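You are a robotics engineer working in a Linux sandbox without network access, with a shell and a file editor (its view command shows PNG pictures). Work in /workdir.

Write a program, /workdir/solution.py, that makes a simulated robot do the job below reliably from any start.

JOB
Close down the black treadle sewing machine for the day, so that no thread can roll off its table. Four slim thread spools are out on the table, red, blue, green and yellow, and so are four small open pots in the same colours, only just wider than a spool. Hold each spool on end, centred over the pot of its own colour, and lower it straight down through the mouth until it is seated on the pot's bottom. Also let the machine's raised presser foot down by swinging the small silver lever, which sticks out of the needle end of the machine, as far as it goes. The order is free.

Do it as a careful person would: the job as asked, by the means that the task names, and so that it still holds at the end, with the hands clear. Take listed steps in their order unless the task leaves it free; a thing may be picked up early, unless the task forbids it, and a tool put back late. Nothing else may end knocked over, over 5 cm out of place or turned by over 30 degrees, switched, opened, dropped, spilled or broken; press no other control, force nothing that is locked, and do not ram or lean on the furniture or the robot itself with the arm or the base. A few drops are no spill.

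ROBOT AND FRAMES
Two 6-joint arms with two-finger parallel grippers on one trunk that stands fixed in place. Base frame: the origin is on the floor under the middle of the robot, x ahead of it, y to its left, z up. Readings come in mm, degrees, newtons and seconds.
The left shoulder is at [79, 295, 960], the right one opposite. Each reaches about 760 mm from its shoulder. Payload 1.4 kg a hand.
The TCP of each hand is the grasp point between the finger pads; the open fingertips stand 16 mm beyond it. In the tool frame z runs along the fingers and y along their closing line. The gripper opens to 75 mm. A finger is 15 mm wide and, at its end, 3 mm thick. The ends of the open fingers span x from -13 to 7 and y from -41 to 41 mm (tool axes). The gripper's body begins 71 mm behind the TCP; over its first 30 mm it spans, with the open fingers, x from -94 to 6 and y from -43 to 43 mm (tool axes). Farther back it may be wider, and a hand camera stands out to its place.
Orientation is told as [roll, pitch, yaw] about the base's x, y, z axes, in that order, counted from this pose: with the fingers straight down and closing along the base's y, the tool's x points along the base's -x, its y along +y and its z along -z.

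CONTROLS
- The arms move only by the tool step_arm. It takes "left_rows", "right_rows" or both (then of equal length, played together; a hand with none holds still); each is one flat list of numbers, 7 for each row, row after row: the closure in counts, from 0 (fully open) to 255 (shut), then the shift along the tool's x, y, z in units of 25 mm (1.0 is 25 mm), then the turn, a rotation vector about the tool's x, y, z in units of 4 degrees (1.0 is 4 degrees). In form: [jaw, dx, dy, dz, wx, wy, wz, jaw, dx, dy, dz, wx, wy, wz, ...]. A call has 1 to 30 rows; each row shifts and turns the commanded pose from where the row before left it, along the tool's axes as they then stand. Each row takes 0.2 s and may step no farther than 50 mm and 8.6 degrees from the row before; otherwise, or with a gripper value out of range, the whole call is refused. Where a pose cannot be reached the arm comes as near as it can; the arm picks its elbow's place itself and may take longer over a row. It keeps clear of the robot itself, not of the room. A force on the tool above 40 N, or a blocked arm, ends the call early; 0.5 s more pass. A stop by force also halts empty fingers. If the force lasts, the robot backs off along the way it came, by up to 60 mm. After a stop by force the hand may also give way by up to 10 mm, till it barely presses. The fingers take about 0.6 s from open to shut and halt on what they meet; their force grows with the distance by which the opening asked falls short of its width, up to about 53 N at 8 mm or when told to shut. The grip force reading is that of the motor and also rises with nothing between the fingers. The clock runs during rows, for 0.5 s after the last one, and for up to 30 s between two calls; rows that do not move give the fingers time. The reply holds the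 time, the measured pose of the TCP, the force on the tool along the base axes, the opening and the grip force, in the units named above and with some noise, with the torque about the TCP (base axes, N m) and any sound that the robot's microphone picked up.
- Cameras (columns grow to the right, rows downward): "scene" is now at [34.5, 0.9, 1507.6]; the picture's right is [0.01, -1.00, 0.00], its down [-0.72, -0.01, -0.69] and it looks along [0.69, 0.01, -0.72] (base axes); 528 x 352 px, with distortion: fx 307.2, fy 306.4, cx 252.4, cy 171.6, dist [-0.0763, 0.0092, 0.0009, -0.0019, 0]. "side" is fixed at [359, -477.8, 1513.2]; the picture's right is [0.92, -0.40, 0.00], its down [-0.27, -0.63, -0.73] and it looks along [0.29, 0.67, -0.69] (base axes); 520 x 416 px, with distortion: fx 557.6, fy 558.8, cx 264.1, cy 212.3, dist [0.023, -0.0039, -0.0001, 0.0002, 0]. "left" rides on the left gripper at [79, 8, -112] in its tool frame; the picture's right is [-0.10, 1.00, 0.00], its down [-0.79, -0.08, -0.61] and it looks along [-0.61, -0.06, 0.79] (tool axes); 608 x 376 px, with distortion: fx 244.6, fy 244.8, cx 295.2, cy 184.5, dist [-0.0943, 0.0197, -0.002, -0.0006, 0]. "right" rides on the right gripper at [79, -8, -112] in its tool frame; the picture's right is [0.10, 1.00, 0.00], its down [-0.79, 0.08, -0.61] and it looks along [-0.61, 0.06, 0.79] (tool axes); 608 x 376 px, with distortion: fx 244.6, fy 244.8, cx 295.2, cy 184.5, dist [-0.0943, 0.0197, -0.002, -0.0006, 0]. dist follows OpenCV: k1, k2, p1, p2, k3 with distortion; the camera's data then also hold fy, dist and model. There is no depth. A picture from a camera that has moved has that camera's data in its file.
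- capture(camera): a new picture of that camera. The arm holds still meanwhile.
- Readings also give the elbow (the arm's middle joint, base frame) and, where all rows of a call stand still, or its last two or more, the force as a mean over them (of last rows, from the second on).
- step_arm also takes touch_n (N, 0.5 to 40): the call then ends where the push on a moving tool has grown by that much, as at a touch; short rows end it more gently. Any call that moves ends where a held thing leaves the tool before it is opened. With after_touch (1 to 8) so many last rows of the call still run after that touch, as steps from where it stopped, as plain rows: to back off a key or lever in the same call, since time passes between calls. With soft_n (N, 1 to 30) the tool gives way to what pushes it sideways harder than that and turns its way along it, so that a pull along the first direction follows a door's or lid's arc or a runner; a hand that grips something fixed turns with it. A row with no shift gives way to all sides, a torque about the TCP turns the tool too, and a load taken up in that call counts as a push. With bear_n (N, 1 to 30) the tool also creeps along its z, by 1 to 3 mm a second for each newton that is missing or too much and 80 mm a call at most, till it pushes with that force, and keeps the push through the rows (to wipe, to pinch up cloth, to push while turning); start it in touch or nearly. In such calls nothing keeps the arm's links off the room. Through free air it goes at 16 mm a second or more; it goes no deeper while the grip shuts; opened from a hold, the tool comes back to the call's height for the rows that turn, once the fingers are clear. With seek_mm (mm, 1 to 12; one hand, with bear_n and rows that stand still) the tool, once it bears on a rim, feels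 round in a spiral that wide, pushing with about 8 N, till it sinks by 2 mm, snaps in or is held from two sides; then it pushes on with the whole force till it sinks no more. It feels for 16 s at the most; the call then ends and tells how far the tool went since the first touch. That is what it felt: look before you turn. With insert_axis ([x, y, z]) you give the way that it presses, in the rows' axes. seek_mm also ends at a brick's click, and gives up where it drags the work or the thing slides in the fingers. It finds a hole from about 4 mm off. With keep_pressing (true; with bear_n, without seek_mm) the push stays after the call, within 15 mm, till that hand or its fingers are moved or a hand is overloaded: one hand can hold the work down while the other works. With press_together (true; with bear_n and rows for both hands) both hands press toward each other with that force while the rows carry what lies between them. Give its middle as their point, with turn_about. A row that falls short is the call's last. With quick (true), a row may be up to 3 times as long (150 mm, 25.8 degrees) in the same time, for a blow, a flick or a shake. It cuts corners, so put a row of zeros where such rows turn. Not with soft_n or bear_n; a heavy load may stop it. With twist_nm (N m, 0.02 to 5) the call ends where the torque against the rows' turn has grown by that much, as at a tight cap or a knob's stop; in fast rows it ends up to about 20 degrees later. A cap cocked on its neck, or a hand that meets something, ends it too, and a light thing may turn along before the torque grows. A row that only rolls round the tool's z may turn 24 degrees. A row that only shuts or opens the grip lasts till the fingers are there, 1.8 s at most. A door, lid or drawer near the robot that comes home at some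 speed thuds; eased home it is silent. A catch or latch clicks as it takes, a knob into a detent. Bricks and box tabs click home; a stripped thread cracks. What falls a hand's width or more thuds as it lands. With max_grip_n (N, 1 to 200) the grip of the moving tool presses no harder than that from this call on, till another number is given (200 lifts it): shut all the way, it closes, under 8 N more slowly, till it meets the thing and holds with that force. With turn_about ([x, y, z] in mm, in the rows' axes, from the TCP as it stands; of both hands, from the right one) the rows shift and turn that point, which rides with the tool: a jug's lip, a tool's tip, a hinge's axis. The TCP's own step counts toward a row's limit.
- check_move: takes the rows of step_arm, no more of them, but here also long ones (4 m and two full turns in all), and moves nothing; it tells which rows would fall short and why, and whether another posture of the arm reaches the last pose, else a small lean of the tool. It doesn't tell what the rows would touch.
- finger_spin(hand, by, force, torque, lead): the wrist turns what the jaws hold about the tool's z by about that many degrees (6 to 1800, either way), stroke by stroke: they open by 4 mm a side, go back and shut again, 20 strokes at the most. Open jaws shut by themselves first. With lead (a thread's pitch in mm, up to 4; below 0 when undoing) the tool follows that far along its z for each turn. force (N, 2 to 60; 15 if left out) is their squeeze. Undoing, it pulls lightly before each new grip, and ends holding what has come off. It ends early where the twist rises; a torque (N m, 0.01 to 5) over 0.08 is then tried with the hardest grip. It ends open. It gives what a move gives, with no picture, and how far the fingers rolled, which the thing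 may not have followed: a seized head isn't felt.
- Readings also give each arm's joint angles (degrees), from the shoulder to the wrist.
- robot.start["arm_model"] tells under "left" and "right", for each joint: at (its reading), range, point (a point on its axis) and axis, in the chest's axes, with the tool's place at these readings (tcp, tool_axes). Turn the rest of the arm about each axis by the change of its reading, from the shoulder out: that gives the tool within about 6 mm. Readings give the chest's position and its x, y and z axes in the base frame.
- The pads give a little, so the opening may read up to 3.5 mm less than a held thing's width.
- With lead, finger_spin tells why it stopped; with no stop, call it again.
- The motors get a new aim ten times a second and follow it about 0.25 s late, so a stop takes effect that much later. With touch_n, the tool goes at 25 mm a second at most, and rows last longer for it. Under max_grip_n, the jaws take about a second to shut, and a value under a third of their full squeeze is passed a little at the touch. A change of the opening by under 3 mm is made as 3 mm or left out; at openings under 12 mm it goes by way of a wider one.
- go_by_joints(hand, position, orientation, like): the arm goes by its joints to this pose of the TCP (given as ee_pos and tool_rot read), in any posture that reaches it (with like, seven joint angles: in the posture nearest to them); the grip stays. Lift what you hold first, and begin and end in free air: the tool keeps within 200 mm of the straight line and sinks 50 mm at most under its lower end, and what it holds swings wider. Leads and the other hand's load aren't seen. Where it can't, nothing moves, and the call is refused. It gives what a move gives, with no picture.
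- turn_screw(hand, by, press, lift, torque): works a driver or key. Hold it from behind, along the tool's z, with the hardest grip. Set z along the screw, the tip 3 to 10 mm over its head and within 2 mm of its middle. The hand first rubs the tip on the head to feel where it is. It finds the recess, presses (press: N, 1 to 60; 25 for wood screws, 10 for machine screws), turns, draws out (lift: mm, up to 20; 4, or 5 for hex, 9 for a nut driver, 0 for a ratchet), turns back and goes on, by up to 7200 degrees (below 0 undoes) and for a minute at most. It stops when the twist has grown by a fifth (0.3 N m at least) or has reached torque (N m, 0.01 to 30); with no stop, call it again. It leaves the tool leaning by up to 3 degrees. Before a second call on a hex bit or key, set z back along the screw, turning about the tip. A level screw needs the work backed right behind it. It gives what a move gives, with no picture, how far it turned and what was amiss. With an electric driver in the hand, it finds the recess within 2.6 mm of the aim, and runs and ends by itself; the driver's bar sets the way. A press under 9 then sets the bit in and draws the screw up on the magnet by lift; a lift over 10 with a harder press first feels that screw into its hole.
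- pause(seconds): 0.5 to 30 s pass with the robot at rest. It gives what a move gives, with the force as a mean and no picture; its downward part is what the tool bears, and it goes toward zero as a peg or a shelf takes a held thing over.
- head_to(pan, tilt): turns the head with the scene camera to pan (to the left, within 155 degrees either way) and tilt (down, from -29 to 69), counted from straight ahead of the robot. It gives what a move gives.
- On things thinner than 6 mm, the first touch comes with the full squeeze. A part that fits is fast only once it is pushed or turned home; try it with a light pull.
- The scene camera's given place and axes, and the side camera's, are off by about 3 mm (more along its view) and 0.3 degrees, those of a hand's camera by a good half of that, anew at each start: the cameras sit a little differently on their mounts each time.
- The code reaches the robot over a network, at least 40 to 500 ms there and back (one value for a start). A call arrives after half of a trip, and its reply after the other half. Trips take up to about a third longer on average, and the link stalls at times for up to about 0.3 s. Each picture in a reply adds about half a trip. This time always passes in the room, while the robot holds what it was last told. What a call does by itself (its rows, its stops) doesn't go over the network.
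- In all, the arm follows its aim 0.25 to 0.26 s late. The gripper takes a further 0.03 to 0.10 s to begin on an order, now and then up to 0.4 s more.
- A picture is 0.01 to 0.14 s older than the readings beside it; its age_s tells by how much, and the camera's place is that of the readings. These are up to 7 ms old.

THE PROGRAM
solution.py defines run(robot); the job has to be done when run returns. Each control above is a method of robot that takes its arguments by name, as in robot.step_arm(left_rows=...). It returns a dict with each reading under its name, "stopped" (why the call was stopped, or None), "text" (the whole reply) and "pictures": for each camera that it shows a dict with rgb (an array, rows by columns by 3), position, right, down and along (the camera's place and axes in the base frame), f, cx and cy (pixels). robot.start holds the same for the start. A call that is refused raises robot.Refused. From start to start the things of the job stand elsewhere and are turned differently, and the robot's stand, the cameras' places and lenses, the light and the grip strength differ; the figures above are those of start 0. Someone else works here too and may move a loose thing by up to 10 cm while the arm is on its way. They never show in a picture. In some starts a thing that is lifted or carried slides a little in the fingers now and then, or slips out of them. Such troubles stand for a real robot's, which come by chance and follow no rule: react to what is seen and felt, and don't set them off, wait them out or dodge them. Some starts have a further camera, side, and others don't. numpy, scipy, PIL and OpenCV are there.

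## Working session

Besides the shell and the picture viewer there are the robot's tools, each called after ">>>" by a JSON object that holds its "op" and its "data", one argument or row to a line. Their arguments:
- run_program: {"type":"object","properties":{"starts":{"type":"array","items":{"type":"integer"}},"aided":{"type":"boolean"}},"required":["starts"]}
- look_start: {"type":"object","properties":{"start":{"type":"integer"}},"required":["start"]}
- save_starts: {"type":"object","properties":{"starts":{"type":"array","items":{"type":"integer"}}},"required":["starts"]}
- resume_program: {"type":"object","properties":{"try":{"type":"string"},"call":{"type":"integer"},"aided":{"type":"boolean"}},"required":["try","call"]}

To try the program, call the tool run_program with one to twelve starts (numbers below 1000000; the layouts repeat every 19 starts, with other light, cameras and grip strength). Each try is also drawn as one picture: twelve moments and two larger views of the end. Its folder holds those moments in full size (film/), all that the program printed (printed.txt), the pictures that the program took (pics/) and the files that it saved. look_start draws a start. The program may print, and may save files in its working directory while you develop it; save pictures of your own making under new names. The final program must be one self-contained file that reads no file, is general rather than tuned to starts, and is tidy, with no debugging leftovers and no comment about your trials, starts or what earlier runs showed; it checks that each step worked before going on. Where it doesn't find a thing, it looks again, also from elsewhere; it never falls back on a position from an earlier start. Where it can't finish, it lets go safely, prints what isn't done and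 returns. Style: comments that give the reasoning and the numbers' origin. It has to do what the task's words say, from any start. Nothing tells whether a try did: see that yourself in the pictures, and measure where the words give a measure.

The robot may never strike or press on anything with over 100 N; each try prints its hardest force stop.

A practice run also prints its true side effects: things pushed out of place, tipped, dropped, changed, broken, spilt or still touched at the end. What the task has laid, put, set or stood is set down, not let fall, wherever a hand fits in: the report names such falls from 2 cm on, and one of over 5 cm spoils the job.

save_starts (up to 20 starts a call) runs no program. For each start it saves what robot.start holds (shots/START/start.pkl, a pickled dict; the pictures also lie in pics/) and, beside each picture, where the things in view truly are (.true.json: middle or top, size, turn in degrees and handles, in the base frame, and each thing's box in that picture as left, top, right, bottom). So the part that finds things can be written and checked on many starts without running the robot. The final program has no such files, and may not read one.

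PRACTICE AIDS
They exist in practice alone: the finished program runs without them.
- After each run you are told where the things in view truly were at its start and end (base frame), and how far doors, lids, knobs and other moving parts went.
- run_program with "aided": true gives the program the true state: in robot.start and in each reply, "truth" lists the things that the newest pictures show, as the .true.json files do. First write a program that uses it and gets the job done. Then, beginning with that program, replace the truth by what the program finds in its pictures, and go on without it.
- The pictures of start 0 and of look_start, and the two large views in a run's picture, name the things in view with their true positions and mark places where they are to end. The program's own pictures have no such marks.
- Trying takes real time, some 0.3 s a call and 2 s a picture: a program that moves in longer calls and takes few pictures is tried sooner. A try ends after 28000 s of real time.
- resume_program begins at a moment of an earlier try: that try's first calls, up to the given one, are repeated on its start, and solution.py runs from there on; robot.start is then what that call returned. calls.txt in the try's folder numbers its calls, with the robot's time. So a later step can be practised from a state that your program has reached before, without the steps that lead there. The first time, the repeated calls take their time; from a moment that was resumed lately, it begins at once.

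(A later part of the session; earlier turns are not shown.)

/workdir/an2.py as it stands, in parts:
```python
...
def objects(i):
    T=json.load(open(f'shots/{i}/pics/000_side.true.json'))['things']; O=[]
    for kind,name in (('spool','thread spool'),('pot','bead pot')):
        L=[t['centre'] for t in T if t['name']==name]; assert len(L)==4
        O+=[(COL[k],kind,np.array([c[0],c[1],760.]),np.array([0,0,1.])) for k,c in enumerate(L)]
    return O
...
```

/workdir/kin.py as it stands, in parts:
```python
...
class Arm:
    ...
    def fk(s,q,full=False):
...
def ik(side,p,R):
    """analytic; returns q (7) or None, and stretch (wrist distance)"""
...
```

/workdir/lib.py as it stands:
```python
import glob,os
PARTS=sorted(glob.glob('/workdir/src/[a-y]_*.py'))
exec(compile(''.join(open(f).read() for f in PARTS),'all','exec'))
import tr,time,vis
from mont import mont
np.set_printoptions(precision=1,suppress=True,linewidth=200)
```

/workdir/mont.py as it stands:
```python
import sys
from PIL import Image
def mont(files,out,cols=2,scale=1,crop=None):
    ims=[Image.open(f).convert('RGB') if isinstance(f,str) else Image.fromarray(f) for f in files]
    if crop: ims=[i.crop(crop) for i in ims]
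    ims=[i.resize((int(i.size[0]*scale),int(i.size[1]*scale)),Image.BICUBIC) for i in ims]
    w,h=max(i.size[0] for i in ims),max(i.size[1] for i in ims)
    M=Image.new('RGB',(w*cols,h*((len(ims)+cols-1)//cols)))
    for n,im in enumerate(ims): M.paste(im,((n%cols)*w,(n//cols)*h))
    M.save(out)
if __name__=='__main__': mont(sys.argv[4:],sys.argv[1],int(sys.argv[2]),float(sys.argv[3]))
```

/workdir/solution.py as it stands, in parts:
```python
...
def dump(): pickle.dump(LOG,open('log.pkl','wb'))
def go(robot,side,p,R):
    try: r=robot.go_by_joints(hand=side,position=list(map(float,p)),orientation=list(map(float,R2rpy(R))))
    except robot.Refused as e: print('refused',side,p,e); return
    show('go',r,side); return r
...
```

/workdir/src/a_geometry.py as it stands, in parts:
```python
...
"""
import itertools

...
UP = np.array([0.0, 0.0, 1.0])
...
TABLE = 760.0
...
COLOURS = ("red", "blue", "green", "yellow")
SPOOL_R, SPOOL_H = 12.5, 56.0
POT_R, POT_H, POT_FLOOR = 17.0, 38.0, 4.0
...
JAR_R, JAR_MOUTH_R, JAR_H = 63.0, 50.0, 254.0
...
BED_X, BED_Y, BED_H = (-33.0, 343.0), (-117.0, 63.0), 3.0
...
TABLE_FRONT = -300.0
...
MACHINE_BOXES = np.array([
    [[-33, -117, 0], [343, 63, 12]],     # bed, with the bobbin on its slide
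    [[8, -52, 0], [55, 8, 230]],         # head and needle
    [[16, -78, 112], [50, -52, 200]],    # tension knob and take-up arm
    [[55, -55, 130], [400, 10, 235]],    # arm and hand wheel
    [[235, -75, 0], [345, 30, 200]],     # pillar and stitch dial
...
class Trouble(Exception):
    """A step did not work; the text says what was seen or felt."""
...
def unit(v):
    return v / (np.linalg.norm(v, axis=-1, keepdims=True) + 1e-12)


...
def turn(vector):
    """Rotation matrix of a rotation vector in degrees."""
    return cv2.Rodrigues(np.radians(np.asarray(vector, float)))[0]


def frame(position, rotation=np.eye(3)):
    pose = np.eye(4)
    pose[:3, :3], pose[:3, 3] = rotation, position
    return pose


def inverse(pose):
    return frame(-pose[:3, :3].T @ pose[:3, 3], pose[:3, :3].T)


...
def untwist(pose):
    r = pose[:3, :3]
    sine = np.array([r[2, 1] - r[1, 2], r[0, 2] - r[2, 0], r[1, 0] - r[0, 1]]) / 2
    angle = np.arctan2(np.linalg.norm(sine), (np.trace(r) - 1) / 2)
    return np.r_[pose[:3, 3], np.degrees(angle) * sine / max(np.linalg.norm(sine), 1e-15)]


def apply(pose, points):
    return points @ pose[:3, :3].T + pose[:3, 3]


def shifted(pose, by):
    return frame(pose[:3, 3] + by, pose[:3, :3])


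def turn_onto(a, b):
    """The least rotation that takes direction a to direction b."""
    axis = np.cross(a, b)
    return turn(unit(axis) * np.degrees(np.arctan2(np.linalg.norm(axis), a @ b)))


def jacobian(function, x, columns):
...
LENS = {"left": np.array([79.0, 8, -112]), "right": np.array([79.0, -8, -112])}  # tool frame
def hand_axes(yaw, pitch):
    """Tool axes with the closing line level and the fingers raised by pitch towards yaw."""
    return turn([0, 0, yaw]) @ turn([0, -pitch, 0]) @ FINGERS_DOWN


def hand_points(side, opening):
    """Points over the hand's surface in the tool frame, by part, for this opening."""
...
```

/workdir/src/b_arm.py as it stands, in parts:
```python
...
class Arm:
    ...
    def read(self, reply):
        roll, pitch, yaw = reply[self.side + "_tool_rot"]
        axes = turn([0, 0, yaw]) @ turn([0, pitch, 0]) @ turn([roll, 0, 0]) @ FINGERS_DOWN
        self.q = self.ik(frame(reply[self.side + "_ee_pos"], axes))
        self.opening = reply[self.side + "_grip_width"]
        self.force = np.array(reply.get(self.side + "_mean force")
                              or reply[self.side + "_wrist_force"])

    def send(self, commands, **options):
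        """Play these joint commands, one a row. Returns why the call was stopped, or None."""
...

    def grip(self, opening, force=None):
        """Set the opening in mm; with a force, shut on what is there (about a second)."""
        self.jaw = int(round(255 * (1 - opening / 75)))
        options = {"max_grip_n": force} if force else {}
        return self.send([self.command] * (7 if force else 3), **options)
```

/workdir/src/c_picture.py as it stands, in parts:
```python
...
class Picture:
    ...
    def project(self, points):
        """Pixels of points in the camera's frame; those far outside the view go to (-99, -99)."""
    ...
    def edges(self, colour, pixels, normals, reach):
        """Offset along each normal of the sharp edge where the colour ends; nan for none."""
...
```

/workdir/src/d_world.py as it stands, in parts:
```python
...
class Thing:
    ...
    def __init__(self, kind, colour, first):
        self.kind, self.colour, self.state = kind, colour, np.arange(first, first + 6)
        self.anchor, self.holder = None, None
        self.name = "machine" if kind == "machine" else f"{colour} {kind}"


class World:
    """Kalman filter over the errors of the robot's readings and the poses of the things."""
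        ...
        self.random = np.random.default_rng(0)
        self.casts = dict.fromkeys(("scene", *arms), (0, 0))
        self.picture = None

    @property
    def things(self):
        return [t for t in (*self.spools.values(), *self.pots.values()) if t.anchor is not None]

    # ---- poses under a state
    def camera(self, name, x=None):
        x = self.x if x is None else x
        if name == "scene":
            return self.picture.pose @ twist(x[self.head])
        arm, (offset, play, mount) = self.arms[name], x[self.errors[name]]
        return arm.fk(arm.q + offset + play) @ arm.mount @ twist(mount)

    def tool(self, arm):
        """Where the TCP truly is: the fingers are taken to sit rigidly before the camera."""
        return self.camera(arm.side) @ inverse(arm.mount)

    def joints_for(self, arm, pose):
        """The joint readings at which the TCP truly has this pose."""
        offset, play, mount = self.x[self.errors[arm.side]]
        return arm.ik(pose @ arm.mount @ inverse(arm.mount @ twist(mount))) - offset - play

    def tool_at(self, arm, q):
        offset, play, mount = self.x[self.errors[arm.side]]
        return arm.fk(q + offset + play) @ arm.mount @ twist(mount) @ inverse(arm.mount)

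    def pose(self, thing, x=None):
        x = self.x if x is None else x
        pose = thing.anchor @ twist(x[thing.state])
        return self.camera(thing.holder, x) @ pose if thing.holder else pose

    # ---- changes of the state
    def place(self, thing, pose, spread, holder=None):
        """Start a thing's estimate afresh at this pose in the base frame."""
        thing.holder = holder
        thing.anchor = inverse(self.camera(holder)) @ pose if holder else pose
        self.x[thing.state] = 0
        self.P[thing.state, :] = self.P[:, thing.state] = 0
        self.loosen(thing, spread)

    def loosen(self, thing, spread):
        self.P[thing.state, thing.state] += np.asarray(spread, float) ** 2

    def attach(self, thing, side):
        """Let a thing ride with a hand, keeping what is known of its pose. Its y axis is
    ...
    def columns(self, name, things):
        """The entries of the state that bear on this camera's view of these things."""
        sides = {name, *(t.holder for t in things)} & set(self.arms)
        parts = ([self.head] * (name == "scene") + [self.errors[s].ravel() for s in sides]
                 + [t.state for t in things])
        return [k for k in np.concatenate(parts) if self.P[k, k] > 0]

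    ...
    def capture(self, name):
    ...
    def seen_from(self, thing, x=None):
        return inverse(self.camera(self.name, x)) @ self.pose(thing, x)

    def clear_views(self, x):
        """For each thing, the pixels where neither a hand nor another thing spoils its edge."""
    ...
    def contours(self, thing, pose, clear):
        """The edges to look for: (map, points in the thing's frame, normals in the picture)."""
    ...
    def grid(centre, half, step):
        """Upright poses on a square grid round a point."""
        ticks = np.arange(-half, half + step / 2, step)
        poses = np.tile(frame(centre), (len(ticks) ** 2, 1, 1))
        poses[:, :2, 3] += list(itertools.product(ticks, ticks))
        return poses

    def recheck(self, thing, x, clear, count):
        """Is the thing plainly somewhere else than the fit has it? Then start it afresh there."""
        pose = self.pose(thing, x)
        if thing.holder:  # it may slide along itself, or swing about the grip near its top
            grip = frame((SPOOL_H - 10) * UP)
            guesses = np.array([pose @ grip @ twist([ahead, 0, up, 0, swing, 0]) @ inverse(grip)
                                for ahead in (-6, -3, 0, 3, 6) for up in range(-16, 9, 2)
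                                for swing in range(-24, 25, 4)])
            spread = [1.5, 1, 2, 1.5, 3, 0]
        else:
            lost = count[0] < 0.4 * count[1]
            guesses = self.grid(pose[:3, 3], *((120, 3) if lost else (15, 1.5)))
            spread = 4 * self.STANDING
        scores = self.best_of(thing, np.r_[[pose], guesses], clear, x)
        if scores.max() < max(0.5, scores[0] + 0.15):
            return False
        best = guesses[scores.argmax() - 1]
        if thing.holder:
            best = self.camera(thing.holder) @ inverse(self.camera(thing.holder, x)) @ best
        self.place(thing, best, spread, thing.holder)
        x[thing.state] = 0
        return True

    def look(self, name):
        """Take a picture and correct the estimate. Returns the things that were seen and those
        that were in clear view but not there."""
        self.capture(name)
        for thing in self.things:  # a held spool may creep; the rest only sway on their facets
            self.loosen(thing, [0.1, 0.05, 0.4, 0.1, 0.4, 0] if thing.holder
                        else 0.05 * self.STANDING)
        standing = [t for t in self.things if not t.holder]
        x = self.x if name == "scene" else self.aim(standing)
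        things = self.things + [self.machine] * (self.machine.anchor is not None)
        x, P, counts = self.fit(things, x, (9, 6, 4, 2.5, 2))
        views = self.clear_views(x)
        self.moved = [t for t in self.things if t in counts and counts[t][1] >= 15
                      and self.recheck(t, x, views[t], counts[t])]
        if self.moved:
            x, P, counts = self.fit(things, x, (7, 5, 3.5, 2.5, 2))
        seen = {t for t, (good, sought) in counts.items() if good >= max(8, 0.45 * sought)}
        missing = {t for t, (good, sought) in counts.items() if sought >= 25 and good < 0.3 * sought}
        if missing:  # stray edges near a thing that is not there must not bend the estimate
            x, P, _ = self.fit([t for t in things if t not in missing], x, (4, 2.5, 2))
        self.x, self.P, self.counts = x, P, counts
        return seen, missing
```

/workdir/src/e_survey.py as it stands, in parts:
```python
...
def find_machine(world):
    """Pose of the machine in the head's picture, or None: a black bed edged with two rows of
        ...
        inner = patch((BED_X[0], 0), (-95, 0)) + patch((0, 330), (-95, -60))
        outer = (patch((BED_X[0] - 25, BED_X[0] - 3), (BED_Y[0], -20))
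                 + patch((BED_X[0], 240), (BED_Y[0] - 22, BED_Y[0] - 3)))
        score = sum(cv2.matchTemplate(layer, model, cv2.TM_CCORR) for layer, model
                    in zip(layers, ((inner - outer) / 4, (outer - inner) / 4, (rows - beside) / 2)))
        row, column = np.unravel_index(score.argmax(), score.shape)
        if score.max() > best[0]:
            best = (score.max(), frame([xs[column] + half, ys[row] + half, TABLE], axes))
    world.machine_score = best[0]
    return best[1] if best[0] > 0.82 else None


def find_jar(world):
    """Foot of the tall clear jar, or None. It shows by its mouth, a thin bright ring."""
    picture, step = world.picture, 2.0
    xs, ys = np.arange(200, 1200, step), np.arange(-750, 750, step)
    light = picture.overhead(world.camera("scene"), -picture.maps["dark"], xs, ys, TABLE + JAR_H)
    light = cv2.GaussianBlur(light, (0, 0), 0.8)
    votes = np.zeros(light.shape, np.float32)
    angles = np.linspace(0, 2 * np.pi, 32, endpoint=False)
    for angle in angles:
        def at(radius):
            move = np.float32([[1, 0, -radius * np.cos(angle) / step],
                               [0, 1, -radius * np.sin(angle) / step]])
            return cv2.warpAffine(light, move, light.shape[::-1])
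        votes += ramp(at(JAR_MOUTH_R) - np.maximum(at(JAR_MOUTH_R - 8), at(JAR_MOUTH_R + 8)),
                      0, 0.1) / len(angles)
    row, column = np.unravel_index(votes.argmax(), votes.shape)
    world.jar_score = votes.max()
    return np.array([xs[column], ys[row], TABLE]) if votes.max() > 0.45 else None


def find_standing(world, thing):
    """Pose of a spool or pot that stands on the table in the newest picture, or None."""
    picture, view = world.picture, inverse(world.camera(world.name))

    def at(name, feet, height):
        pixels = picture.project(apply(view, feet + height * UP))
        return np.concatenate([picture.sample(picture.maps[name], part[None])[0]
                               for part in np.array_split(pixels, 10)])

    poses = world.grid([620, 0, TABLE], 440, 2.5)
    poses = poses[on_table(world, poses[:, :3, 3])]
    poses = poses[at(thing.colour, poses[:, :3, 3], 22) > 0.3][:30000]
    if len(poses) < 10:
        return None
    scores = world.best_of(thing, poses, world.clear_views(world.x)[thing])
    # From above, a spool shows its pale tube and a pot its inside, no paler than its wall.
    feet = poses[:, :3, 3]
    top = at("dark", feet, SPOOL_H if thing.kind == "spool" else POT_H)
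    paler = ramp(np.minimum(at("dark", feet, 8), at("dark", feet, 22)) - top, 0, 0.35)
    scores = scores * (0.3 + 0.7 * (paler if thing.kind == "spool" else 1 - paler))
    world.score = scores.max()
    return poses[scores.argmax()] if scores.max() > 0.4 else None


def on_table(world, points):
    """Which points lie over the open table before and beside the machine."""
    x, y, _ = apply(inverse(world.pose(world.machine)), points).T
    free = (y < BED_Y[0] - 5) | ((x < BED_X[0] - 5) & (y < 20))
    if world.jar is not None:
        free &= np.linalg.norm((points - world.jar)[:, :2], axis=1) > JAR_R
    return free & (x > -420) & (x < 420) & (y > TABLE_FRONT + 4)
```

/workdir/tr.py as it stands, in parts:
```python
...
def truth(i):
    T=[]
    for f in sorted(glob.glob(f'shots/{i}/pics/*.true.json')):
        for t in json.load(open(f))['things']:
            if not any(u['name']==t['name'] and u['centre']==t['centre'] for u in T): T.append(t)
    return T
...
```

```bash
cd /workdir; python3 - <<'E'
s=open('src/e_survey.py').read()
s=s.replace('''    """Pose of a spool or pot that stands on the table in the newest picture, or None."""''','''    """Score and pose of the likeliest place of a spool or pot that stands on the table.
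    The things themselves score 0.6 to 0.9, look-alikes under 0.5."""''')
s=s.replace('''    if len(poses) < 10:
        return None
''','''    if len(poses) < 10:
        return 0, None
''')
s=s.replace('''    world.score = scores.max()
    return poses[scores.argmax()] if scores.max() > 0.4 else None
''','''    return scores.max(), poses[scores.argmax()]
''')
s=s.replace("    world.machine_score = best[0]\n","").replace("    world.jar_score = votes.max()\n","")
a=s.index("def on_table"); ot=s[a:]; s=s[:a].rstrip()+"\n"
s=s.replace("on_table(world, poses","world.on_table(poses")
open('src/e_survey.py','w').write(s)

s=open('src/d_world.py').read()
s=s.replace('''    # ---- changes of the state
''','''    def foot(self, thing):
        return self.pose(thing)[:3, 3]

    def on_table(self, points):
        """Which points lie over the open table before and beside the machine."""
        x, y, _ = apply(inverse(self.pose(self.machine)), points).T
        free = (y < BED_Y[0] - 5) | ((x < BED_X[0] - 5) & (y < 20))
        if self.jar is not None:
            free &= np.linalg.norm((points - self.jar)[:, :2], axis=1) > JAR_R
        return free & (abs(x) < 420) & (y > TABLE_FRONT + 4)

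    # ---- changes of the state
''')
s=s.replace('''        self.anchor, self.holder = None, None
''','''        self.anchor, self.holder, self.seated = None, None, False
''')
s=s.replace('''            guesses = self.grid(pose[:3, 3], *((120, 3) if lost else (15, 1.5)))
''','''            guesses = self.grid(pose[:3, 3], *((120, 3) if lost else (15, 1.5)))
            guesses = guesses[self.on_table(guesses[:, :3, 3]) | (not lost)]
''')
s=s.replace('''        self.moved = [t for t in self.things if t in counts and counts[t][1] >= 15
''','''        self.moved = [t for t in self.things if t in counts and counts[t][1] >= 15 and not t.seated
''')
open('src/d_world.py','w').write(s)
E
cat > src/f_plan.py <<'E'


# ---------------------------------------------------------------------------- planning
OPEN = 44.0        # jaws round a spool: 10 mm to spare on each side
GRIP_DEPTH = 18.0  # a seated spool stands 22 mm out of its pot; the fingers take 18 of them
PITCHES = (30, 35, 40, 45, 50, 55, 60, 64)  # raised fingers reach farther, but lower the camera


def holding(foot, yaw, pitch):
    """Pose of the TCP that has an upright spool, standing on this point, by its top."""
    axes = hand_axes(yaw, pitch)
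    ahead = unit(axes[:, 2] * [1, 1, 0])
    # The pads touch the spool along a line, which is longest near their lowest corner.
    corner = foot + (SPOOL_H - GRIP_DEPTH) * UP + ahead * np.interp(pitch, (30, 60), (1, 4))
    return frame(corner - axes @ [7, 0, 16], axes)


def bearing(start, end):
    return np.degrees(np.arctan2(end[1] - start[1], end[0] - start[0]))


def hull(arm, opening=None):
    return np.vstack(list(hand_points(arm.side, opening or arm.opening).values()))


def column_gap(points, foot, radius, height):
    """Least distance of points from an upright cylinder; negative inside it."""
    out = np.linalg.norm(points[:, :2] - foot[:2], axis=1) - radius
    up = points[:, 2] - foot[2] - height
    return np.where((out > 0) & (up > 0), np.hypot(out, up), np.maximum(out, up)).min()


def thing_gap(world, points, thing):
    size = (SPOOL_R, SPOOL_H) if thing.kind == "spool" else (POT_R, POT_H)
    return column_gap(points, world.foot(thing), *size)


def fixed_gap(world, points, boxes=MACHINE_BOXES):
    """Least distance of points from the table, the machine and the jar."""
    local = apply(inverse(world.pose(world.machine)), points)[:, None]
    beyond = np.maximum(boxes[:, 0] - local, local - boxes[:, 1])
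    gaps = [points[:, 2].min() - TABLE, np.linalg.norm(beyond.clip(0), axis=2).min()]
    if world.jar is not None:
        gaps.append(column_gap(points, world.jar, JAR_R, JAR_H))
    return min(gaps)


def gap(world, points, but=(), boxes=MACHINE_BOXES):
    return min([fixed_gap(world, points, boxes)]
               + [thing_gap(world, points, t) for t in world.things
                  if t not in but and not t.holder])


def hand_gap(points, others):
    """Distance between two hands, less what lies between their points."""
    return np.linalg.norm(points[::3, None] - others[::3], axis=2).min() - 25


def sight_line(pose, arm, foot):
    return np.linspace(apply(pose, LENS[arm.side]), foot + 12 * UP, 16)[:-2]


def want(value, enough, scale):
    """Cost of falling short."""
    return (np.clip(enough - value, 0, None) / scale) ** 2


def stances(world, arm, thing):
    """The ways to hold a spool at this spool's or pot's place, as (pitch, yaw, cost, and the
    further cost that comes from each other spool, each pot, and each pot once it is filled)."""
    foot, body, found = world.foot(thing), hull(arm, OPEN), []
    others = [(t, False, world.foot(t), *((SPOOL_R, SPOOL_H) if t.kind == "spool"
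                                         else (POT_R, POT_H))) for t in world.things]
    others += [(t, True, world.foot(t), SPOOL_R, SPOOL_H + POT_FLOOR)
               for t in world.things if t.kind == "pot"]
    for pitch, aside in itertools.product(PITCHES, range(-48, 49, 6)):
        pose = holding(foot, bearing(arm.base, foot) + aside, pitch)
        slack = min(arm.slack(world.joints_for(arm, shifted(pose, h * UP))) for h in (0, 80))
        if slack < 1:
            continue
        points, line = apply(pose, body), sight_line(pose, arm, foot)
        room = fixed_gap(world, np.vstack([points, points + 45 * UP, points + 90 * UP]))
        cost = pitch / 10 + abs(aside) / 30 + want(slack, 10, 4) + crowding(room - 3)
        extra = {(t, filled): crowding(column_gap(points, *shape))
                 + min(2, want(column_gap(line, *shape), 12, 12))
                 for t, filled, *shape in others if t is not thing}
        found.append((pitch, bearing(arm.base, foot) + aside, cost, extra))
    return found


def crowding(room):
    return want(room, 22, 5) + 100 * (room < 3)


def cheapest(world, options, colour, filled):
    """For each pitch the best of the stances, as (cost, yaw), once these colours are done."""
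    best = {}
    for pitch, yaw, cost, extra in options:
        for (other, as_filled), more in extra.items():
            if other.kind == "spool":
                cost += more * (other.colour not in filled and other.colour != colour)
            else:
                cost += more * (not as_filled or other.colour in filled)
        best[pitch] = min(best.get(pitch, (np.inf,)), (cost, yaw))
    return best


def plan(world, colours):
    """Choose the order in which the hands have most room, and return its first step:
    (colour, arm, pitch, yaw at the spool, yaw at the pot). The pitch stays the same from the
    table to the pot, so that the spool stays upright."""
    options = {(t, arm): stances(world, arm, t) for c in colours
               for t in (world.spools[c], world.pots[c]) for arm in world.arms.values()}
    done = frozenset(c for c in COLOURS if world.spools[c].seated)

    @functools.cache
    def step(colour, filled):
        ways = [(1000, None)]
        for arm in world.arms.values():
            take, put = (cheapest(world, options[t, arm], colour, filled)
                         for t in (world.spools[colour], world.pots[colour]))
            ways += [(take[p][0] + put[p][0], (colour, arm, p, take[p][1], put[p][1]))
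                     for p in take if p in put]
        return min(ways, key=lambda way: way[0])

    order = min(itertools.permutations(colours), key=lambda order: sum(
        step(c, done | frozenset(order[:k]))[0] * (1 - 0.01 * k) for k, c in enumerate(order)))
    cost, first = step(order[0], done)
    if cost > 100:
        raise Trouble(f"no hand has the reach and the room for the {order[0]} spool and pot")
    return first


def lookout(world, arm, spots, busy):
    """Pose from which this hand's camera watches the spots across the view of the other hand,
    which works at the poses `busy`. A single camera tells distance poorly."""
    other = next(a for a in world.arms.values() if a is not arm)
    work = np.vstack([apply(shifted(p, h * UP), hull(other, OPEN)) for p in busy for h in (0, 90)])
    body, middle, ways = hull(arm, 75), np.mean(spots, axis=0), []
    for away, aside, pitch, height in itertools.product(
            (280, 330, 390, 460), range(-45, 46, 15), (30, 45), (170, 230)):
        yaw = bearing(arm.base, middle) + aside
        axes = hand_axes(yaw, pitch)
        lens = middle - away * unit(axes[:, 2] * [1, 1, 0]) + height * UP
        pose = frame(lens - axes @ LENS[arm.side], axes)
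        if arm.slack(world.joints_for(arm, pose)) < 6:
            continue
        points = apply(pose, body)
        across = min(abs(np.cross(axes[:, 1], p[:3, 1])[2]) for p in busy)
        cost = (away / 100 + height / 150 + want(across, 1, 0.3)
                + crowding((gap(world, points) - 15) / 2) + crowding((hand_gap(points, work) - 40) / 3))
        for spot in spots:
            line = sight_line(pose, arm, spot)
            near = [t for t in world.things if np.linalg.norm((world.foot(t) - spot)[:2]) < 10]
            cost += min(3, want(gap(world, line + 10 * UP, near), 15, 8))
        ways.append((cost, pose))
    cost, pose = min(ways, key=lambda way: way[0], default=(np.inf, None))
    return pose if cost < 100 else None


def joint_line(world, arm, start, end, pace):
    """Joint angles from start to end, eased at both ends, at most `pace` mm or so a row."""
    change = untwist(inverse(arm.fk(start)) @ arm.fk(end))
    rows = max(np.linalg.norm(change[:3]) / pace, abs(end - start).max() * 7 / pace)
    part = (1 - np.cos(np.linspace(0, np.pi, int(1.6 * rows) + 3)[1:])) / 2
    return list(start + part[:, None] * (end - start))


def route(world, arm, goal):
    """Joint angles that take the empty hand to a pose: straight if that leaves room, else by
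    way of places that are higher and nearer to the shoulder."""
    other = next(a for a in world.arms.values() if a is not arm)
    body, beside = hull(arm), apply(world.tool(other), hull(other))

    def room(q):
        points = apply(world.tool_at(arm, q), body)
        return min(gap(world, points), hand_gap(points, beside))

    def aloft(pose, back, height):
        ahead = unit(pose[:3, 2] * [1, 1, 0])
        return shifted(pose, max(0, height - pose[2, 3]) * UP - back * ahead)

    here, ways = world.tool(arm), []
    enough = min(30, room(arm.q) - 1, room(world.joints_for(arm, goal)) - 1)
    for steps in ([], [(0, 900)], [(0, 900), (100, 940)], [(60, 0), (160, 960)],
                  [(0, 900), (150, 960), (200, 1080)]):
        poses = [aloft(here, *s) for s in steps] + [aloft(goal, *s) for s in steps[::-1]] + [goal]
        knots = [arm.q] + [world.joints_for(arm, p) for p in poses]
        if min(arm.slack(q) for q in knots[1:]) > -3:
            path = sum((joint_line(world, arm, a, b, 25) for a, b in zip(knots, knots[1:])), [])
            ways.append((min(min(map(room, path)), enough), path))
            if ways[-1][0] == enough:
                break
    least, path = max(ways, key=lambda way: way[0], default=(-np.inf, None))
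    if least < min(5, enough):
        raise Trouble(f"the {arm.side} hand has no free way")
    return path
E
sed -i 's/^import itertools/import functools\nimport itertools/' src/a_geometry.py
cat > t5.py <<'E'
from lib import *
import an2,sys
def setup(i):
    s=tr.start(i)
    class Rb:
        start=s
    rb=Rb(); arms={k:Arm(rb,k) for k in('left','right')}; w=World(rb,arms); T=tr.truth(i)
    lv=[t for t in T if 'lever' in t['name']][0]
    M=frame(np.r_[lv['pivot'][:2],760],turn([0,0,np.degrees(np.arctan2(lv['axis'][1],lv['axis'][0]))]))
    w.place(w.machine,M,[5,5,0,0,0,2]); w.jar=apply(M,np.array([317,-223,0.]))
    for c,k,f,_ in an2.objects(i): w.place((w.spools if k=='spool' else w.pots)[c],frame(f),w.STANDING)
    return w
if __name__=='__main__':
  for i in range(19):
    w=setup(i); left=list(COLOURS); o=[]; t0=time.time()
    while left:
        try: c,arm,p,y1,y2=plan(w,left)
        except Trouble as e: o.append(str(e)); break
        sp,pt=w.spools[c],w.pots[c]; other=[a for a in w.arms.values() if a is not arm][0]
        P=[holding(w.foot(sp),y1,p),holding(w.foot(pt),y2,p)]
        g=[gap(w,apply(q,hull(arm,OPEN)),(sp,)) if k==0 else gap(w,apply(q,hull(arm,OPEN)),(sp,pt)) for k,q in enumerate(P)]
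        lo=lookout(w,other,[w.foot(sp),w.foot(pt)],P)
        o.append('%s%s p%d g%d/%d s%d lo%s'%(c[0],arm.side[0].upper(),p,*g,min(arm.slack(arm.ik(q)) for q in P),'-' if lo is None else '%d/%d'%(np.linalg.norm(apply(lo,LENS[other.side])-w.foot(pt)),np.degrees(np.arccos(lo[:3,1]@P[1][:3,1])))))
        w.place(sp,shifted(w.pose(pt),4*UP),w.STANDING); sp.seated=True; left.remove(c)
    print(i,' | '.join(o),'%.1fs'%(time.time()-t0))
E
python3 t5.py
```

```text
0 gL p35 g23/38 s40 lo391/78 | rR p35 g21/27 s31 lo377/86 | bL p30 g26/36 s70 lo397/65 | yR p60 g12/12 s21 lo432/66 4.2s
1 rL p30 g26/38 s71 lo396/77 | bR p35 g28/27 s39 lo381/79 | gR p40 g23/35 s38 lo445/86 | yR p45 g24/38 s31 lo449/78 4.2s
2 gL p45 g19/30 s36 lo408/92 | rL p30 g36/26 s66 lo391/116 | bL p30 g38/28 s59 lo380/99 | yR p55 g22/10 s17 lo446/66 4.0s
3 bL p30 g31/32 s42 lo387/83 | yR p50 g29/21 s27 lo415/59 | gL p40 g22/24 s28 lo375/97 | rL p30 g20/38 s67 lo402/100 4.8s
4 rL p30 g28/38 s59 lo404/99 | bR p45 g29/38 s33 lo373/89 | gR p50 g7/31 s29 lo379/81 | yR p55 g20/25 s30 lo458/75 3.4s
5 gL p40 g29/28 s33 lo408/90 | rL p30 g28/38 s51 lo399/106 | bL p30 g30/28 s50 lo398/79 | yR p50 g27/26 s32 lo457/78 4.3s
6 rL p30 g38/38 s53 lo390/90 | bL p30 g33/34 s45 lo402/95 | gL p40 g21/33 s31 lo393/106 | yR p60 g12/12 s17 lo435/62 3.9s
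7 rL p30 g38/38 s55 lo369/98 | bL p30 g24/34 s50 lo400/110 | gL p35 g15/33 s27 lo432/110 | yR p55 g25/25 s28 lo459/77 3.9s
8 rL p30 g23/38 s60 lo399/120 | gL p40 g20/22 s38 lo404/87 | bL p30 g32/31 s45 lo394/95 | yR p55 g25/25 s21 lo473/76 4.1s
9 bL p30 g31/38 s48 lo411/95 | rL p30 g38/30 s64 lo389/101 | gR p50 g19/38 s29 lo434/86 | yR p50 g19/38 s24 lo428/83 4.0s
10 gR p30 g30/25 s50 lo397/97 | yR p30 g38/38 s61 lo370/89 | rL p30 g20/20 s62 lo412/69 | bR p35 g21/20 s32 lo364/95 5.2s
11 rL p30 g30/34 s67 lo397/75 | gR p40 g24/19 s37 lo402/88 | bL p35 g25/29 s40 lo403/112 | yR p50 g22/38 s30 lo427/80 4.4s
12 rL p30 g33/38 s37 lo367/91 | gR p30 g38/38 s45 lo398/95 | yR p30 g32/38 s67 lo412/90 | bL p35 g35/38 s35 lo393/83 4.9s
13 bL p30 g35/36 s35 lo387/99 | rR p30 g21/24 s34 lo449/83 | gR p45 g29/38 s35 lo382/86 | yR p55 g10/23 s28 lo513/49 3.9s
14 rL p30 g21/29 s59 lo406/117 | gL p35 g28/23 s31 lo405/93 | bL p30 g38/31 s65 lo392/100 | yR p50 g38/38 s30 lo460/81 4.7s
15 rL p30 g20/38 s44 lo398/99 | gR p50 g24/26 s30 lo380/83 | bL p35 g38/38 s29 lo389/103 | yR p50 g30/38 s35 lo457/74 3.8s
16 rL p30 g34/38 s53 lo385/89 | bL p30 g32/38 s55 lo384/99 | gL p35 g38/23 s32 lo379/94 | yR p55 g21/25 s21 lo425/64 3.9s
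17 rL p30 g34/31 s53 lo398/102 | gL p40 g30/21 s26 lo374/87 | bL p30 g38/30 s66 lo383/87 | yR p60 g12/12 s25 lo445/79 3.9s
18 rL p30 g19/33 s72 lo402/118 | bL p30 g36/33 s58 lo378/88 | gR p45 g35/38 s25 lo369/86 | yR p55 g25/25 s24 lo452/79 3.8s
```

```bash
cd /workdir; python3 - <<'E'
s=open('src/f_plan.py').read()
s=s.replace('''def route(world, arm, goal):
    """Joint angles that take the empty hand to a pose: straight if that leaves room, else by
    way of places that are higher and nearer to the shoulder."""
    other = next(a for a in world.arms.values() if a is not arm)
    body, beside = hull(arm), apply(world.tool(other), hull(other))
''','''def route(world, arm, goal):
    """Joint angles that take the hand, and what it holds, to a pose: straight if that leaves
    room, else by way of places that are higher and nearer to the shoulder."""
    other = world.other(arm)
    body, beside, pace = hull(arm), apply(world.tool(other), hull(other)), 25
    for spool in world.spools.values():
        if spool.holder == arm.side:
            in_hand = inverse(world.tool(arm)) @ world.pose(spool)
            body, pace = np.vstack([body, apply(in_hand, SHAPES["spool"])]), 14
''').replace("joint_line(world, arm, a, b, 25)","joint_line(arm, a, b, pace)").replace("def joint_line(world, arm,","def joint_line(arm,")
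s=s.replace("    other = next(a for a in world.arms.values() if a is not arm)\n","    other = world.other(arm)\n")
s=s.replace('''    part = (1 - np.cos(np.linspace(0, np.pi, int(1.6 * rows) + 3)[1:])) / 2
    return list(start + part[:, None] * (end - start))
''','''    return list(start + eased(rows)[:, None] * (end - start))


def straight_line(world, arm, goal, pace):
    """Joint angles that take the TCP to a pose near by along a straight line."""
    here = world.tool(arm)
    shift, spin = goal[:3, 3] - here[:3, 3], untwist(inverse(here) @ goal)[3:]
    rows = max(np.linalg.norm(shift), 5 * np.linalg.norm(spin)) / pace
    return [world.joints_for(arm, frame(here[:3, 3] + t * shift, here[:3, :3] @ turn(t * spin)))
            for t in eased(rows)]
''').replace('''def joint_line(''','''def eased(rows):
    """Shares of a way that start and end softly, for the soft joints would swing."""
    return (1 - np.cos(np.linspace(0, np.pi, int(1.6 * rows) + 3)[1:])) / 2


def joint_line(''').replace("eased at both ends, at most","at most")
open('src/f_plan.py','w').write(s)
s=open('src/d_world.py').read()
s=s.replace('''    # ---- poses under a state
''','''    def other(self, arm):
        return self.arms["right" if arm.side == "left" else "left"]

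    # ---- poses under a state
''')
open('src/d_world.py','w').write(s)
s=open('src/b_arm.py').read()
s=s.replace('''    def grip(self''','''    def go(self, pose):
        """Go to a pose as it is read. This also makes the command known exactly."""
        r = pose[:3, :3] @ FINGERS_DOWN
        angles = [np.arctan2(r[2, 1], r[2, 2]), -np.arcsin(r[2, 0]), np.arctan2(r[1, 0], r[0, 0])]
        self.read(self.robot.go_by_joints(hand=self.side, position=pose[:3, 3].tolist(),
                                          orientation=np.degrees(angles).tolist()))
        self.command = self.ik(pose)

    def relax(self):
        """Command the pose that the arm has, so that it neither presses nor springs on."""
        return self.send([self.q + self.lead.mean(axis=0)] * 2)

    def grip(self''')
open('src/b_arm.py','w').write(s)
E
cat > src/g_job.py <<'E'


# ---------------------------------------------------------------------------- the job
GRIP_N = 22  # holds a spool from swinging and does it no harm
PARKED = {"left": frame([250, 480, 1050], hand_axes(20, 30)),  # out of the head's view
          "right": frame([300, -330, 1000], hand_axes(0, 45))}
HEAD_VIEWS = ((0, 50), (-18, 46), (18, 54), (0, 62))


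class Job:
    def __init__(self, robot):
        self.robot = robot
        self.arms = {side: Arm(robot, side) for side in ("left", "right")}
        self.world = World(robot, self.arms)

    # ---- moving
    def follow(self, arm, path, **options):
        stopped = arm.follow(path, **options)
        if stopped:
            raise Trouble(f"the {arm.side} arm was stopped: {stopped}")

    def travel(self, arm, goal):
        self.follow(arm, route(self.world, arm, goal))

    def slide(self, arm, goal, pace=8, **options):
        path = straight_line(self.world, arm, goal, pace)
        if arm.slack(path[-1]) < -4:
            raise Trouble(f"the {arm.side} arm is at the end of its reach")
        self.follow(arm, path, **options)

    def rise(self, arm, height):
        self.slide(arm, shifted(self.world.tool(arm), height * UP))

    def settle(self, arm, goal, point, tolerance, watch):
        """Move to a goal, which every look revises, till a point of the load is level with it
        within the tolerance."""
        for _ in range(6):
            self.slide(arm, goal())
            watch()
            rest = goal() @ inverse(self.world.tool(arm))
            miss = apply(rest, point()) - point()
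            if np.hypot(*miss[:2]) < tolerance and abs(miss[2]) < 2 and rest[2, 2] > 0.999:
                return
        raise Trouble(f"the {arm.side} hand stays {np.linalg.norm(miss):.1f} mm off its aim")

    # ---- looking
    def watch(self, names, things):
        """Look with these cameras; each of the things has to be seen by one of them."""
        seen = set().union(*(self.world.look(name)[0] for name in names))
        for thing in things:
            if thing not in seen:
                raise Trouble(f"the {thing.name} is not seen where it was")

    def find_things(self):
        """Find in the newest picture what has no place yet. A pot may pass for its spool and
        the other way round, so the better match of the two is placed first."""
        world = self.world
        for colour in COLOURS:
            wanted = [t for t in (world.pots[colour], world.spools[colour]) if t.anchor is None]
            while wanted:
                score, pose, thing = max(((*find_standing(world, t), t) for t in wanted),
                                         key=lambda found: found[0])
                if score < 0.52:
                    break
                world.place(thing, pose, 7 * World.STANDING)
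                wanted.remove(thing)

    def survey(self):
        """Find the machine and the loose things with the head, turning it if need be."""
        world = self.world
        for pan, tilt in HEAD_VIEWS:
            self.robot.head_to(pan=pan, tilt=tilt)
            if world.machine.anchor is None:
                world.capture("scene")
                pose = find_machine(world)
                if pose is None:
                    continue
                world.place(world.machine, pose, [9, 9, 0, 0, 0, 2.5])
            for thing in world.look("scene")[1] - {world.machine}:
                if not thing.seated:
                    thing.anchor = None
            if world.jar is None:
                world.jar = find_jar(world)
            self.find_things()
            world.look("scene")
            if len(world.things) == 8 and world.jar is not None:
                return

    # ---- the spools
    def take(self, arm, spool, yaw, pitch, eyes):
        world, planned = self.world, self.world.foot(spool)

        def over(height, back=0):
            pose = holding(world.foot(spool), yaw, pitch)
            return shifted(pose, height * UP - back * unit(pose[:3, 2] * [1, 1, 0]))

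        def watch(names=eyes):
            self.watch(names, [spool])
            if np.linalg.norm(world.foot(spool) - planned) > 20:
                raise Trouble(f"the {spool.name} has been moved")
            if gap(world, apply(over(0), hull(arm, OPEN)), [spool]) < 1:
                raise Trouble(f"there is no room round the {spool.name}")

        arm.grip(OPEN)
        self.travel(arm, over(100, 80))
        watch(eyes[:1])
        self.travel(arm, over(55, 10))
        watch()
        for height, tolerance in ((GRIP_DEPTH + 10, 4), (0, 1.5)):
            self.settle(arm, lambda: over(height), lambda: world.tool(arm)[:3, 3], tolerance, watch)
        arm.grip(0, GRIP_N)
        # The pads give up to 3.5 mm, and the spool is 23 to 25 mm across.
        if not 17 < arm.opening < 28:
            raise Trouble(f"the fingers shut to {arm.opening:.0f} mm on the {spool.name}")
        world.attach(spool, arm.side)
        world.loosen(spool, [0.5, 2.5, 0.3, 2.5, 1, 0])  # the closing pads centre it
        self.watch(eyes, [spool])
        self.rise(arm, POT_H + 20)
        self.watch(eyes, [spool])

    def upright(self, arm, spool, foot):
        """Pose of the TCP at which the held spool stands upright on this point."""
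        held = self.world.pose(spool)
        return frame(foot, turn_onto(held[:3, 2], UP)) @ shifted(self.world.tool(arm), -held[:3, 3])

    def put(self, arm, spool, pot, yaw, eyes):
        world = self.world

        def over(height):
            return self.upright(arm, spool, world.foot(pot) + height * UP)

        def watch():
            self.watch(eyes, [spool, pot])

        above = over(POT_H + 20)
        spin = frame(world.foot(pot), turn([0, 0, yaw - bearing([0, 0], above[:3, 2])]))
        self.travel(arm, spin @ shifted(above, -world.foot(pot)))
        watch()
        for height, tolerance in ((POT_H + 14, 2), (POT_H + 5, 0.8), (POT_H - 6, 1.5),
                                  (POT_FLOOR + 12, 2.5)):
            self.settle(arm, lambda: over(height), lambda: world.foot(spool), tolerance, watch)
        # Aiming 5 mm below the floor seats the spool for sure, with about 2 N.
        self.slide(arm, over(POT_FLOOR - 5), pace=3, free=False)
        watch()
        arm.relax()
        arm.grip(OPEN)
        world.place(spool, shifted(world.pose(pot), POT_FLOOR * UP), [1.5, 1.5, 3, 2, 2, 0])
        spool.seated = True
        self.rise(arm, GRIP_DEPTH + 25)
        watch()

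    def store_next(self, colours):
        world = self.world
        colour, arm, pitch, take_yaw, put_yaw = plan(world, colours)
        spool, pot, other = world.spools[colour], world.pots[colour], world.other(arm)
        spots = [world.foot(spool), world.foot(pot)]
        post = lookout(world, other, spots, [holding(spots[0], take_yaw, pitch),
                                             holding(spots[1], put_yaw, pitch)])
        if hand_gap(apply(post, hull(other)), apply(world.tool(arm), hull(arm))) < 60:
            self.travel(arm, PARKED[arm.side])
        self.travel(other, post)
        world.look(other.side)
        eyes = [arm.side, other.side]
        self.take(arm, spool, take_yaw, pitch, eyes)
        self.put(arm, spool, pot, put_yaw, eyes)

    def run(self):
        for side, arm in self.arms.items():
            arm.go(PARKED[side])
        self.survey()
        for _ in range(4):
            self.store_next([c for c in COLOURS if not self.world.spools[c].seated])
        for side, arm in self.arms.items():
            self.travel(arm, PARKED[side])


def run(robot):
    Job(robot).run()
E
cat > src/z_dev.py <<'E'


# ======== dev only
import pickle, traceback, time as _time
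np.set_printoptions(precision=1, suppress=True, linewidth=250)
_LOG = []
_TR = None
def note(*a):
    global _TR
    if _TR is None: _TR = open(globals().get('TRACE', 'trace.txt'), 'w')
    print(*a, file=_TR, flush=True)
def _strip(r):
    r = dict(r)
    if r.get('pictures'): r['pictures'] = {k: {**v, 'rgb': cv2.imencode('.png', np.asarray(v['rgb'], np.uint8))[1]} for k, v in r['pictures'].items()}
    return r
class Spy:
    def __init__(self, robot):
        self.robot, self.start, self.Refused, self.n, self.truth = robot, robot.start, robot.Refused, 0, []
        _LOG.append(('start', {}, _strip(robot.start)))
    def __getattr__(self, name):
        def call(**kw):
            self.n += 1
            try: r = getattr(self.robot, name)(**kw)
            except self.Refused as e:
                _LOG.append((name, kw, str(e))); note(self.n, name, 'REFUSED', e); raise
            _LOG.append((name, kw, _strip(r)))
            if r.get('truth'): self.truth = r['truth']
            if name != 'capture':
                side = kw.get('hand') or ('left' if 'left_rows' in kw else 'right')
                extra = {k: v for k, v in kw.items() if 'rows' not in k and k not in ('hand', 'position', 'orientation')}
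                snd = [l for l in r.get('text', '').split('\n') if 'sound' in l.lower() or 'heard' in l.lower()]
                note(self.n, name[:4], side[0].upper(), len(kw.get(side + '_rows', [])) // 7, extra or '', 't%.0f' % r['time'], r[side + '_ee_pos'], 'F', r.get(side + '_mean force') or r[side + '_wrist_force'], 'w', r[side + '_grip_width'], r[side + '_finger_force'], r['stopped'] or '', *snd)
            return r
        return call
def short(t): return 'M' if t.kind == 'machine' else t.colour[0] + t.kind[0]
def overlay(w):
    p = w.picture; S = 2
    im = cv2.resize(np.asarray(p.data['rgb'], np.uint8), None, fx=S, fy=S, interpolation=cv2.INTER_CUBIC)
    views = w.clear_views(w.x)
    for t in w.things + [w.machine] * (w.machine.anchor is not None):
        for colour, pts, nr, px in w.contours(t, w.seen_from(t), views[t]):
            off = p.edges(colour, px, nr, 2)
            for q, o in zip(px, off): cv2.circle(im, tuple(((q + .5) * S - .5).round().astype(int).tolist()), 1, (255, 255, 255) if abs(o) < 1.5 else (255, 0, 255), -1)
    for arm in w.arms.values():
        if arm.side != w.name:
            for q in p.project(apply(inverse(w.camera(w.name)) @ w.tool(arm), hull(arm))): cv2.circle(im, tuple(((q + .5) * S - .5).round().astype(int).tolist()), 1, (0, 255, 255), -1)
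    return im
_look = World.look
def _dlook(self, name):
    t0 = _time.process_time(); before = self.camera(name) if name != 'scene' else None
    seen, missing = _look(self, name)
    o = [self.robot.n, 'LOOK', name, ' '.join('%s%s%d/%d' % (short(t), '' if t in seen else '!' if t in missing else '?', *c) for t, c in self.counts.items())]
    if self.moved: o += ['MOVED', [short(t) for t in self.moved]]
    if before is not None: o += ['dcam', untwist(inverse(before) @ self.camera(name)).round(1)]
    for c in COLOURS:
        s, p = self.spools[c], self.pots[c]
        if s.holder and p.anchor is not None:
            f = lambda x: self.pose(s, x)[:3, 3] - self.pose(p, x)[:3, 3]
            d, J = jacobian(f, self.x, self.columns(s.holder, [s, p]))
            o += ['| rel', d, 'sd', np.sqrt(np.diag(J @ self.P @ J.T)), 'tilt', np.degrees(self.pose(s)[:2, 2]), 'inhand', apply(inverse(self.tool(self.arms[s.holder])) @ self.pose(s), SPOOL_H * UP)]
    note(*o, '%.1fs' % (_time.process_time() - t0))
    if globals().get('OVER'): OVER(self)
    return seen, missing
World.look = _dlook
def _wrap(name):
    f = getattr(Job, name)
    def g(self, *a, **k):
        note('==', name, *[getattr(x, 'name', None) or getattr(x, 'side', None) or (round(x, 1) if isinstance(x, float) else x) for x in a if not isinstance(x, np.ndarray)])
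        try: return f(self, *a, **k)
        except Trouble as e: note('TROUBLE in', name, e); raise
        finally:
            if name in ('survey', 'put'): note('   est', *['%s%s' % (short(t), self.world.foot(t)) for t in self.world.things], 'M', self.world.machine.anchor is not None and self.world.foot(self.world.machine), 'jar', self.world.jar)
    setattr(Job, name, g)
for _n in ('survey', 'take', 'put', 'recover', 'lower_foot', 'set_down', 'stand_up'):
    if hasattr(Job, _n): _wrap(_n)
def run(robot):
    try: (globals().get('EXPERIMENT') or Job.run)(Job(Spy(robot)))
    except Exception as e: note(traceback.format_exc()); print('EXC', repr(e))
    finally:
        if not globals().get('REPLAY'): pickle.dump(_LOG, open('log.pkl', 'wb'))
E
cat > build.sh <<'E'
#!/bin/bash
# build.sh [final | extra.py]
cd /workdir
if [ "$1" = final ]; then cat src/[a-y]_*.py > solution.py; else cat src/[a-z]_*.py $1 > solution.py; fi
python3 -m py_compile solution.py && wc -l solution.py
E
chmod +x build.sh; ./build.sh
cat > replay.py <<'E'
"""replay.py RUN [n1,n2..] : feed the logged replies to the present code; overlays of these call numbers to v/o_N.png"""
import sys,glob,pickle,cv2,numpy as np
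from PIL import Image
def unstrip(r):
    r=dict(r)
    if r.get('pictures'): r['pictures']={k:{**v,'rgb':cv2.imdecode(v['rgb'],1)} for k,v in r['pictures'].items()}
    return r
class Fake:
    class Refused(Exception): pass
    def __init__(self,run): self.log=pickle.load(open(glob.glob(f'runs/{run}*/log.pkl')[0],'rb')); self.start=unstrip(self.log[0][2]); self.k=0
    def __getattr__(self,name):
        def call(**kw):
            self.k+=1
            if self.k>=len(self.log): raise SystemExit
            n,k,r=self.log[self.k]
            if n!=name or k.get('camera')!=kw.get('camera'): print('diverged at',self.k,n,name); raise SystemExit
            if isinstance(r,str): raise self.Refused(r)
            return unstrip(r)
        return call
def load(extra=''):
    G={'TRACE':'replay.txt','REPLAY':True}
    exec(compile(''.join(open(f).read() for f in sorted(glob.glob('src/[a-z]_*.py')))+extra,'solution.py','exec'),G); return G
if __name__=='__main__':
    G=load(open(sys.argv[3]).read() if len(sys.argv)>3 else ''); want=[int(x) for x in sys.argv[2].split(',')] if len(sys.argv)>2 else []
    def over(w):
        if w.robot.n in want: Image.fromarray(G['overlay'](w)).save(f'v/o_{w.robot.n}.png')
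        if want and w.robot.n>=max(want): raise SystemExit
    G['OVER']=over
    G['run'](Fake(sys.argv[1]))
E
```

```text
1284 solution.py
```

>>> {"op": "run_program", "data": {
  "starts": [0],
  "aided": true
}}

```text
start 0: the program ran to its end; ended at 24 s after 12 calls; force stops 0; side effects: none; picture: runs/006_start0/film.png
truly, at the start (base frame, mm): thread spool middle [457.0, 155.0, 788.0], turned -41.0 degrees; bead pot middle [434.0, 107.0, 779.0], turned -101.0 degrees; thread spool middle [509.0, 122.0, 788.0], turned -67.0 degrees; bead pot middle [484.0, 57.0, 779.0], turned 20.0 degrees; thread spool middle [601.0, 78.0, 788.0], turned 122.0 degrees; bead pot middle [569.0, 5.0, 779.0], turned -110.0 degrees; thread spool middle [655.0, -121.0, 788.0], turned -65.0 degrees; bead pot middle [731.0, -64.0, 779.0], turned -143.0 degrees; treadle machine foot lever middle [687.0, 194.0, 847.0], turned to 50.0 degrees (shut 0.0, open 50.0); red sash middle [254.0, 347.0, 727.0], its own corners [[176.0, 344.0, 605.0], [292.0, 226.0, 761.0], [386.0, 294.0, 762.0], [258.0, 421.0, 627.0]], 54% lying open; tied bundle middle [436.0, 461.0, 798.0], turned -45.0 degrees; treadle machine needle bar middle [718.0, 173.0, 881.0], slid to 0.0 (shut 0.0, open 28.0); rag ball middle [709.0, 328.0, 799.0], turned -45.0 degrees
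truly, at the end (base frame, mm): thread spool middle [457.0, 155.0, 788.0], turned -41.0 degrees; bead pot middle [434.0, 107.0, 779.0], turned -101.0 degrees; thread spool middle [509.0, 122.0, 788.0], turned -67.0 degrees; bead pot middle [484.0, 57.0, 779.0], turned 20.0 degrees; thread spool middle [601.0, 78.0, 788.0], turned 122.0 degrees; bead pot middle [569.0, 5.0, 779.0], turned -110.0 degrees; thread spool middle [655.0, -121.0, 788.0], turned -65.0 degrees; bead pot middle [731.0, -64.0, 779.0], turned -143.0 degrees; treadle machine foot lever middle [687.0, 194.0, 847.0], turned to 50.0 degrees (shut 0.0, open 50.0); treadle machine needle bar middle [718.0, 173.0, 881.0], slid to 0.0 (shut 0.0, open 28.0); treadle machine presser foot middle [728.0, 184.0, 787.0], slid to 11.5 (shut 0.0, open 12.0); bobbin middle [767.0, 39.0, 771.0], turned -45.0 degrees; rag ball middle [709.0, 328.0, 799.0], turned -45.0 degrees; thread cop middle [759.0, -179.0, 876.0], turned -45.0 degrees; thread cop middle [761.0, -183.0, 921.0], turned -45.0 degrees; thread cop middle [757.0, -175.0, 831.0], turned -45.0 degrees
truly, parts that move: treadle machine foot lever turns from 0 (shut) to 50 (open) degrees: 50 at the start, 50 to 50 on the way, 50 at the end; treadle machine needle bar slides from 0 (shut) to 28 (open) mm: 0 at the start, 0 to 0 on the way, 0 at the end; treadle machine presser foot slides from 0 (shut) to 12 (open) mm: 11.5 at the start, 11.5 to 11.5 on the way, 11.5 at the end
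EXC IndexError('index 27 is out of bounds for axis 0 with size 27')
```

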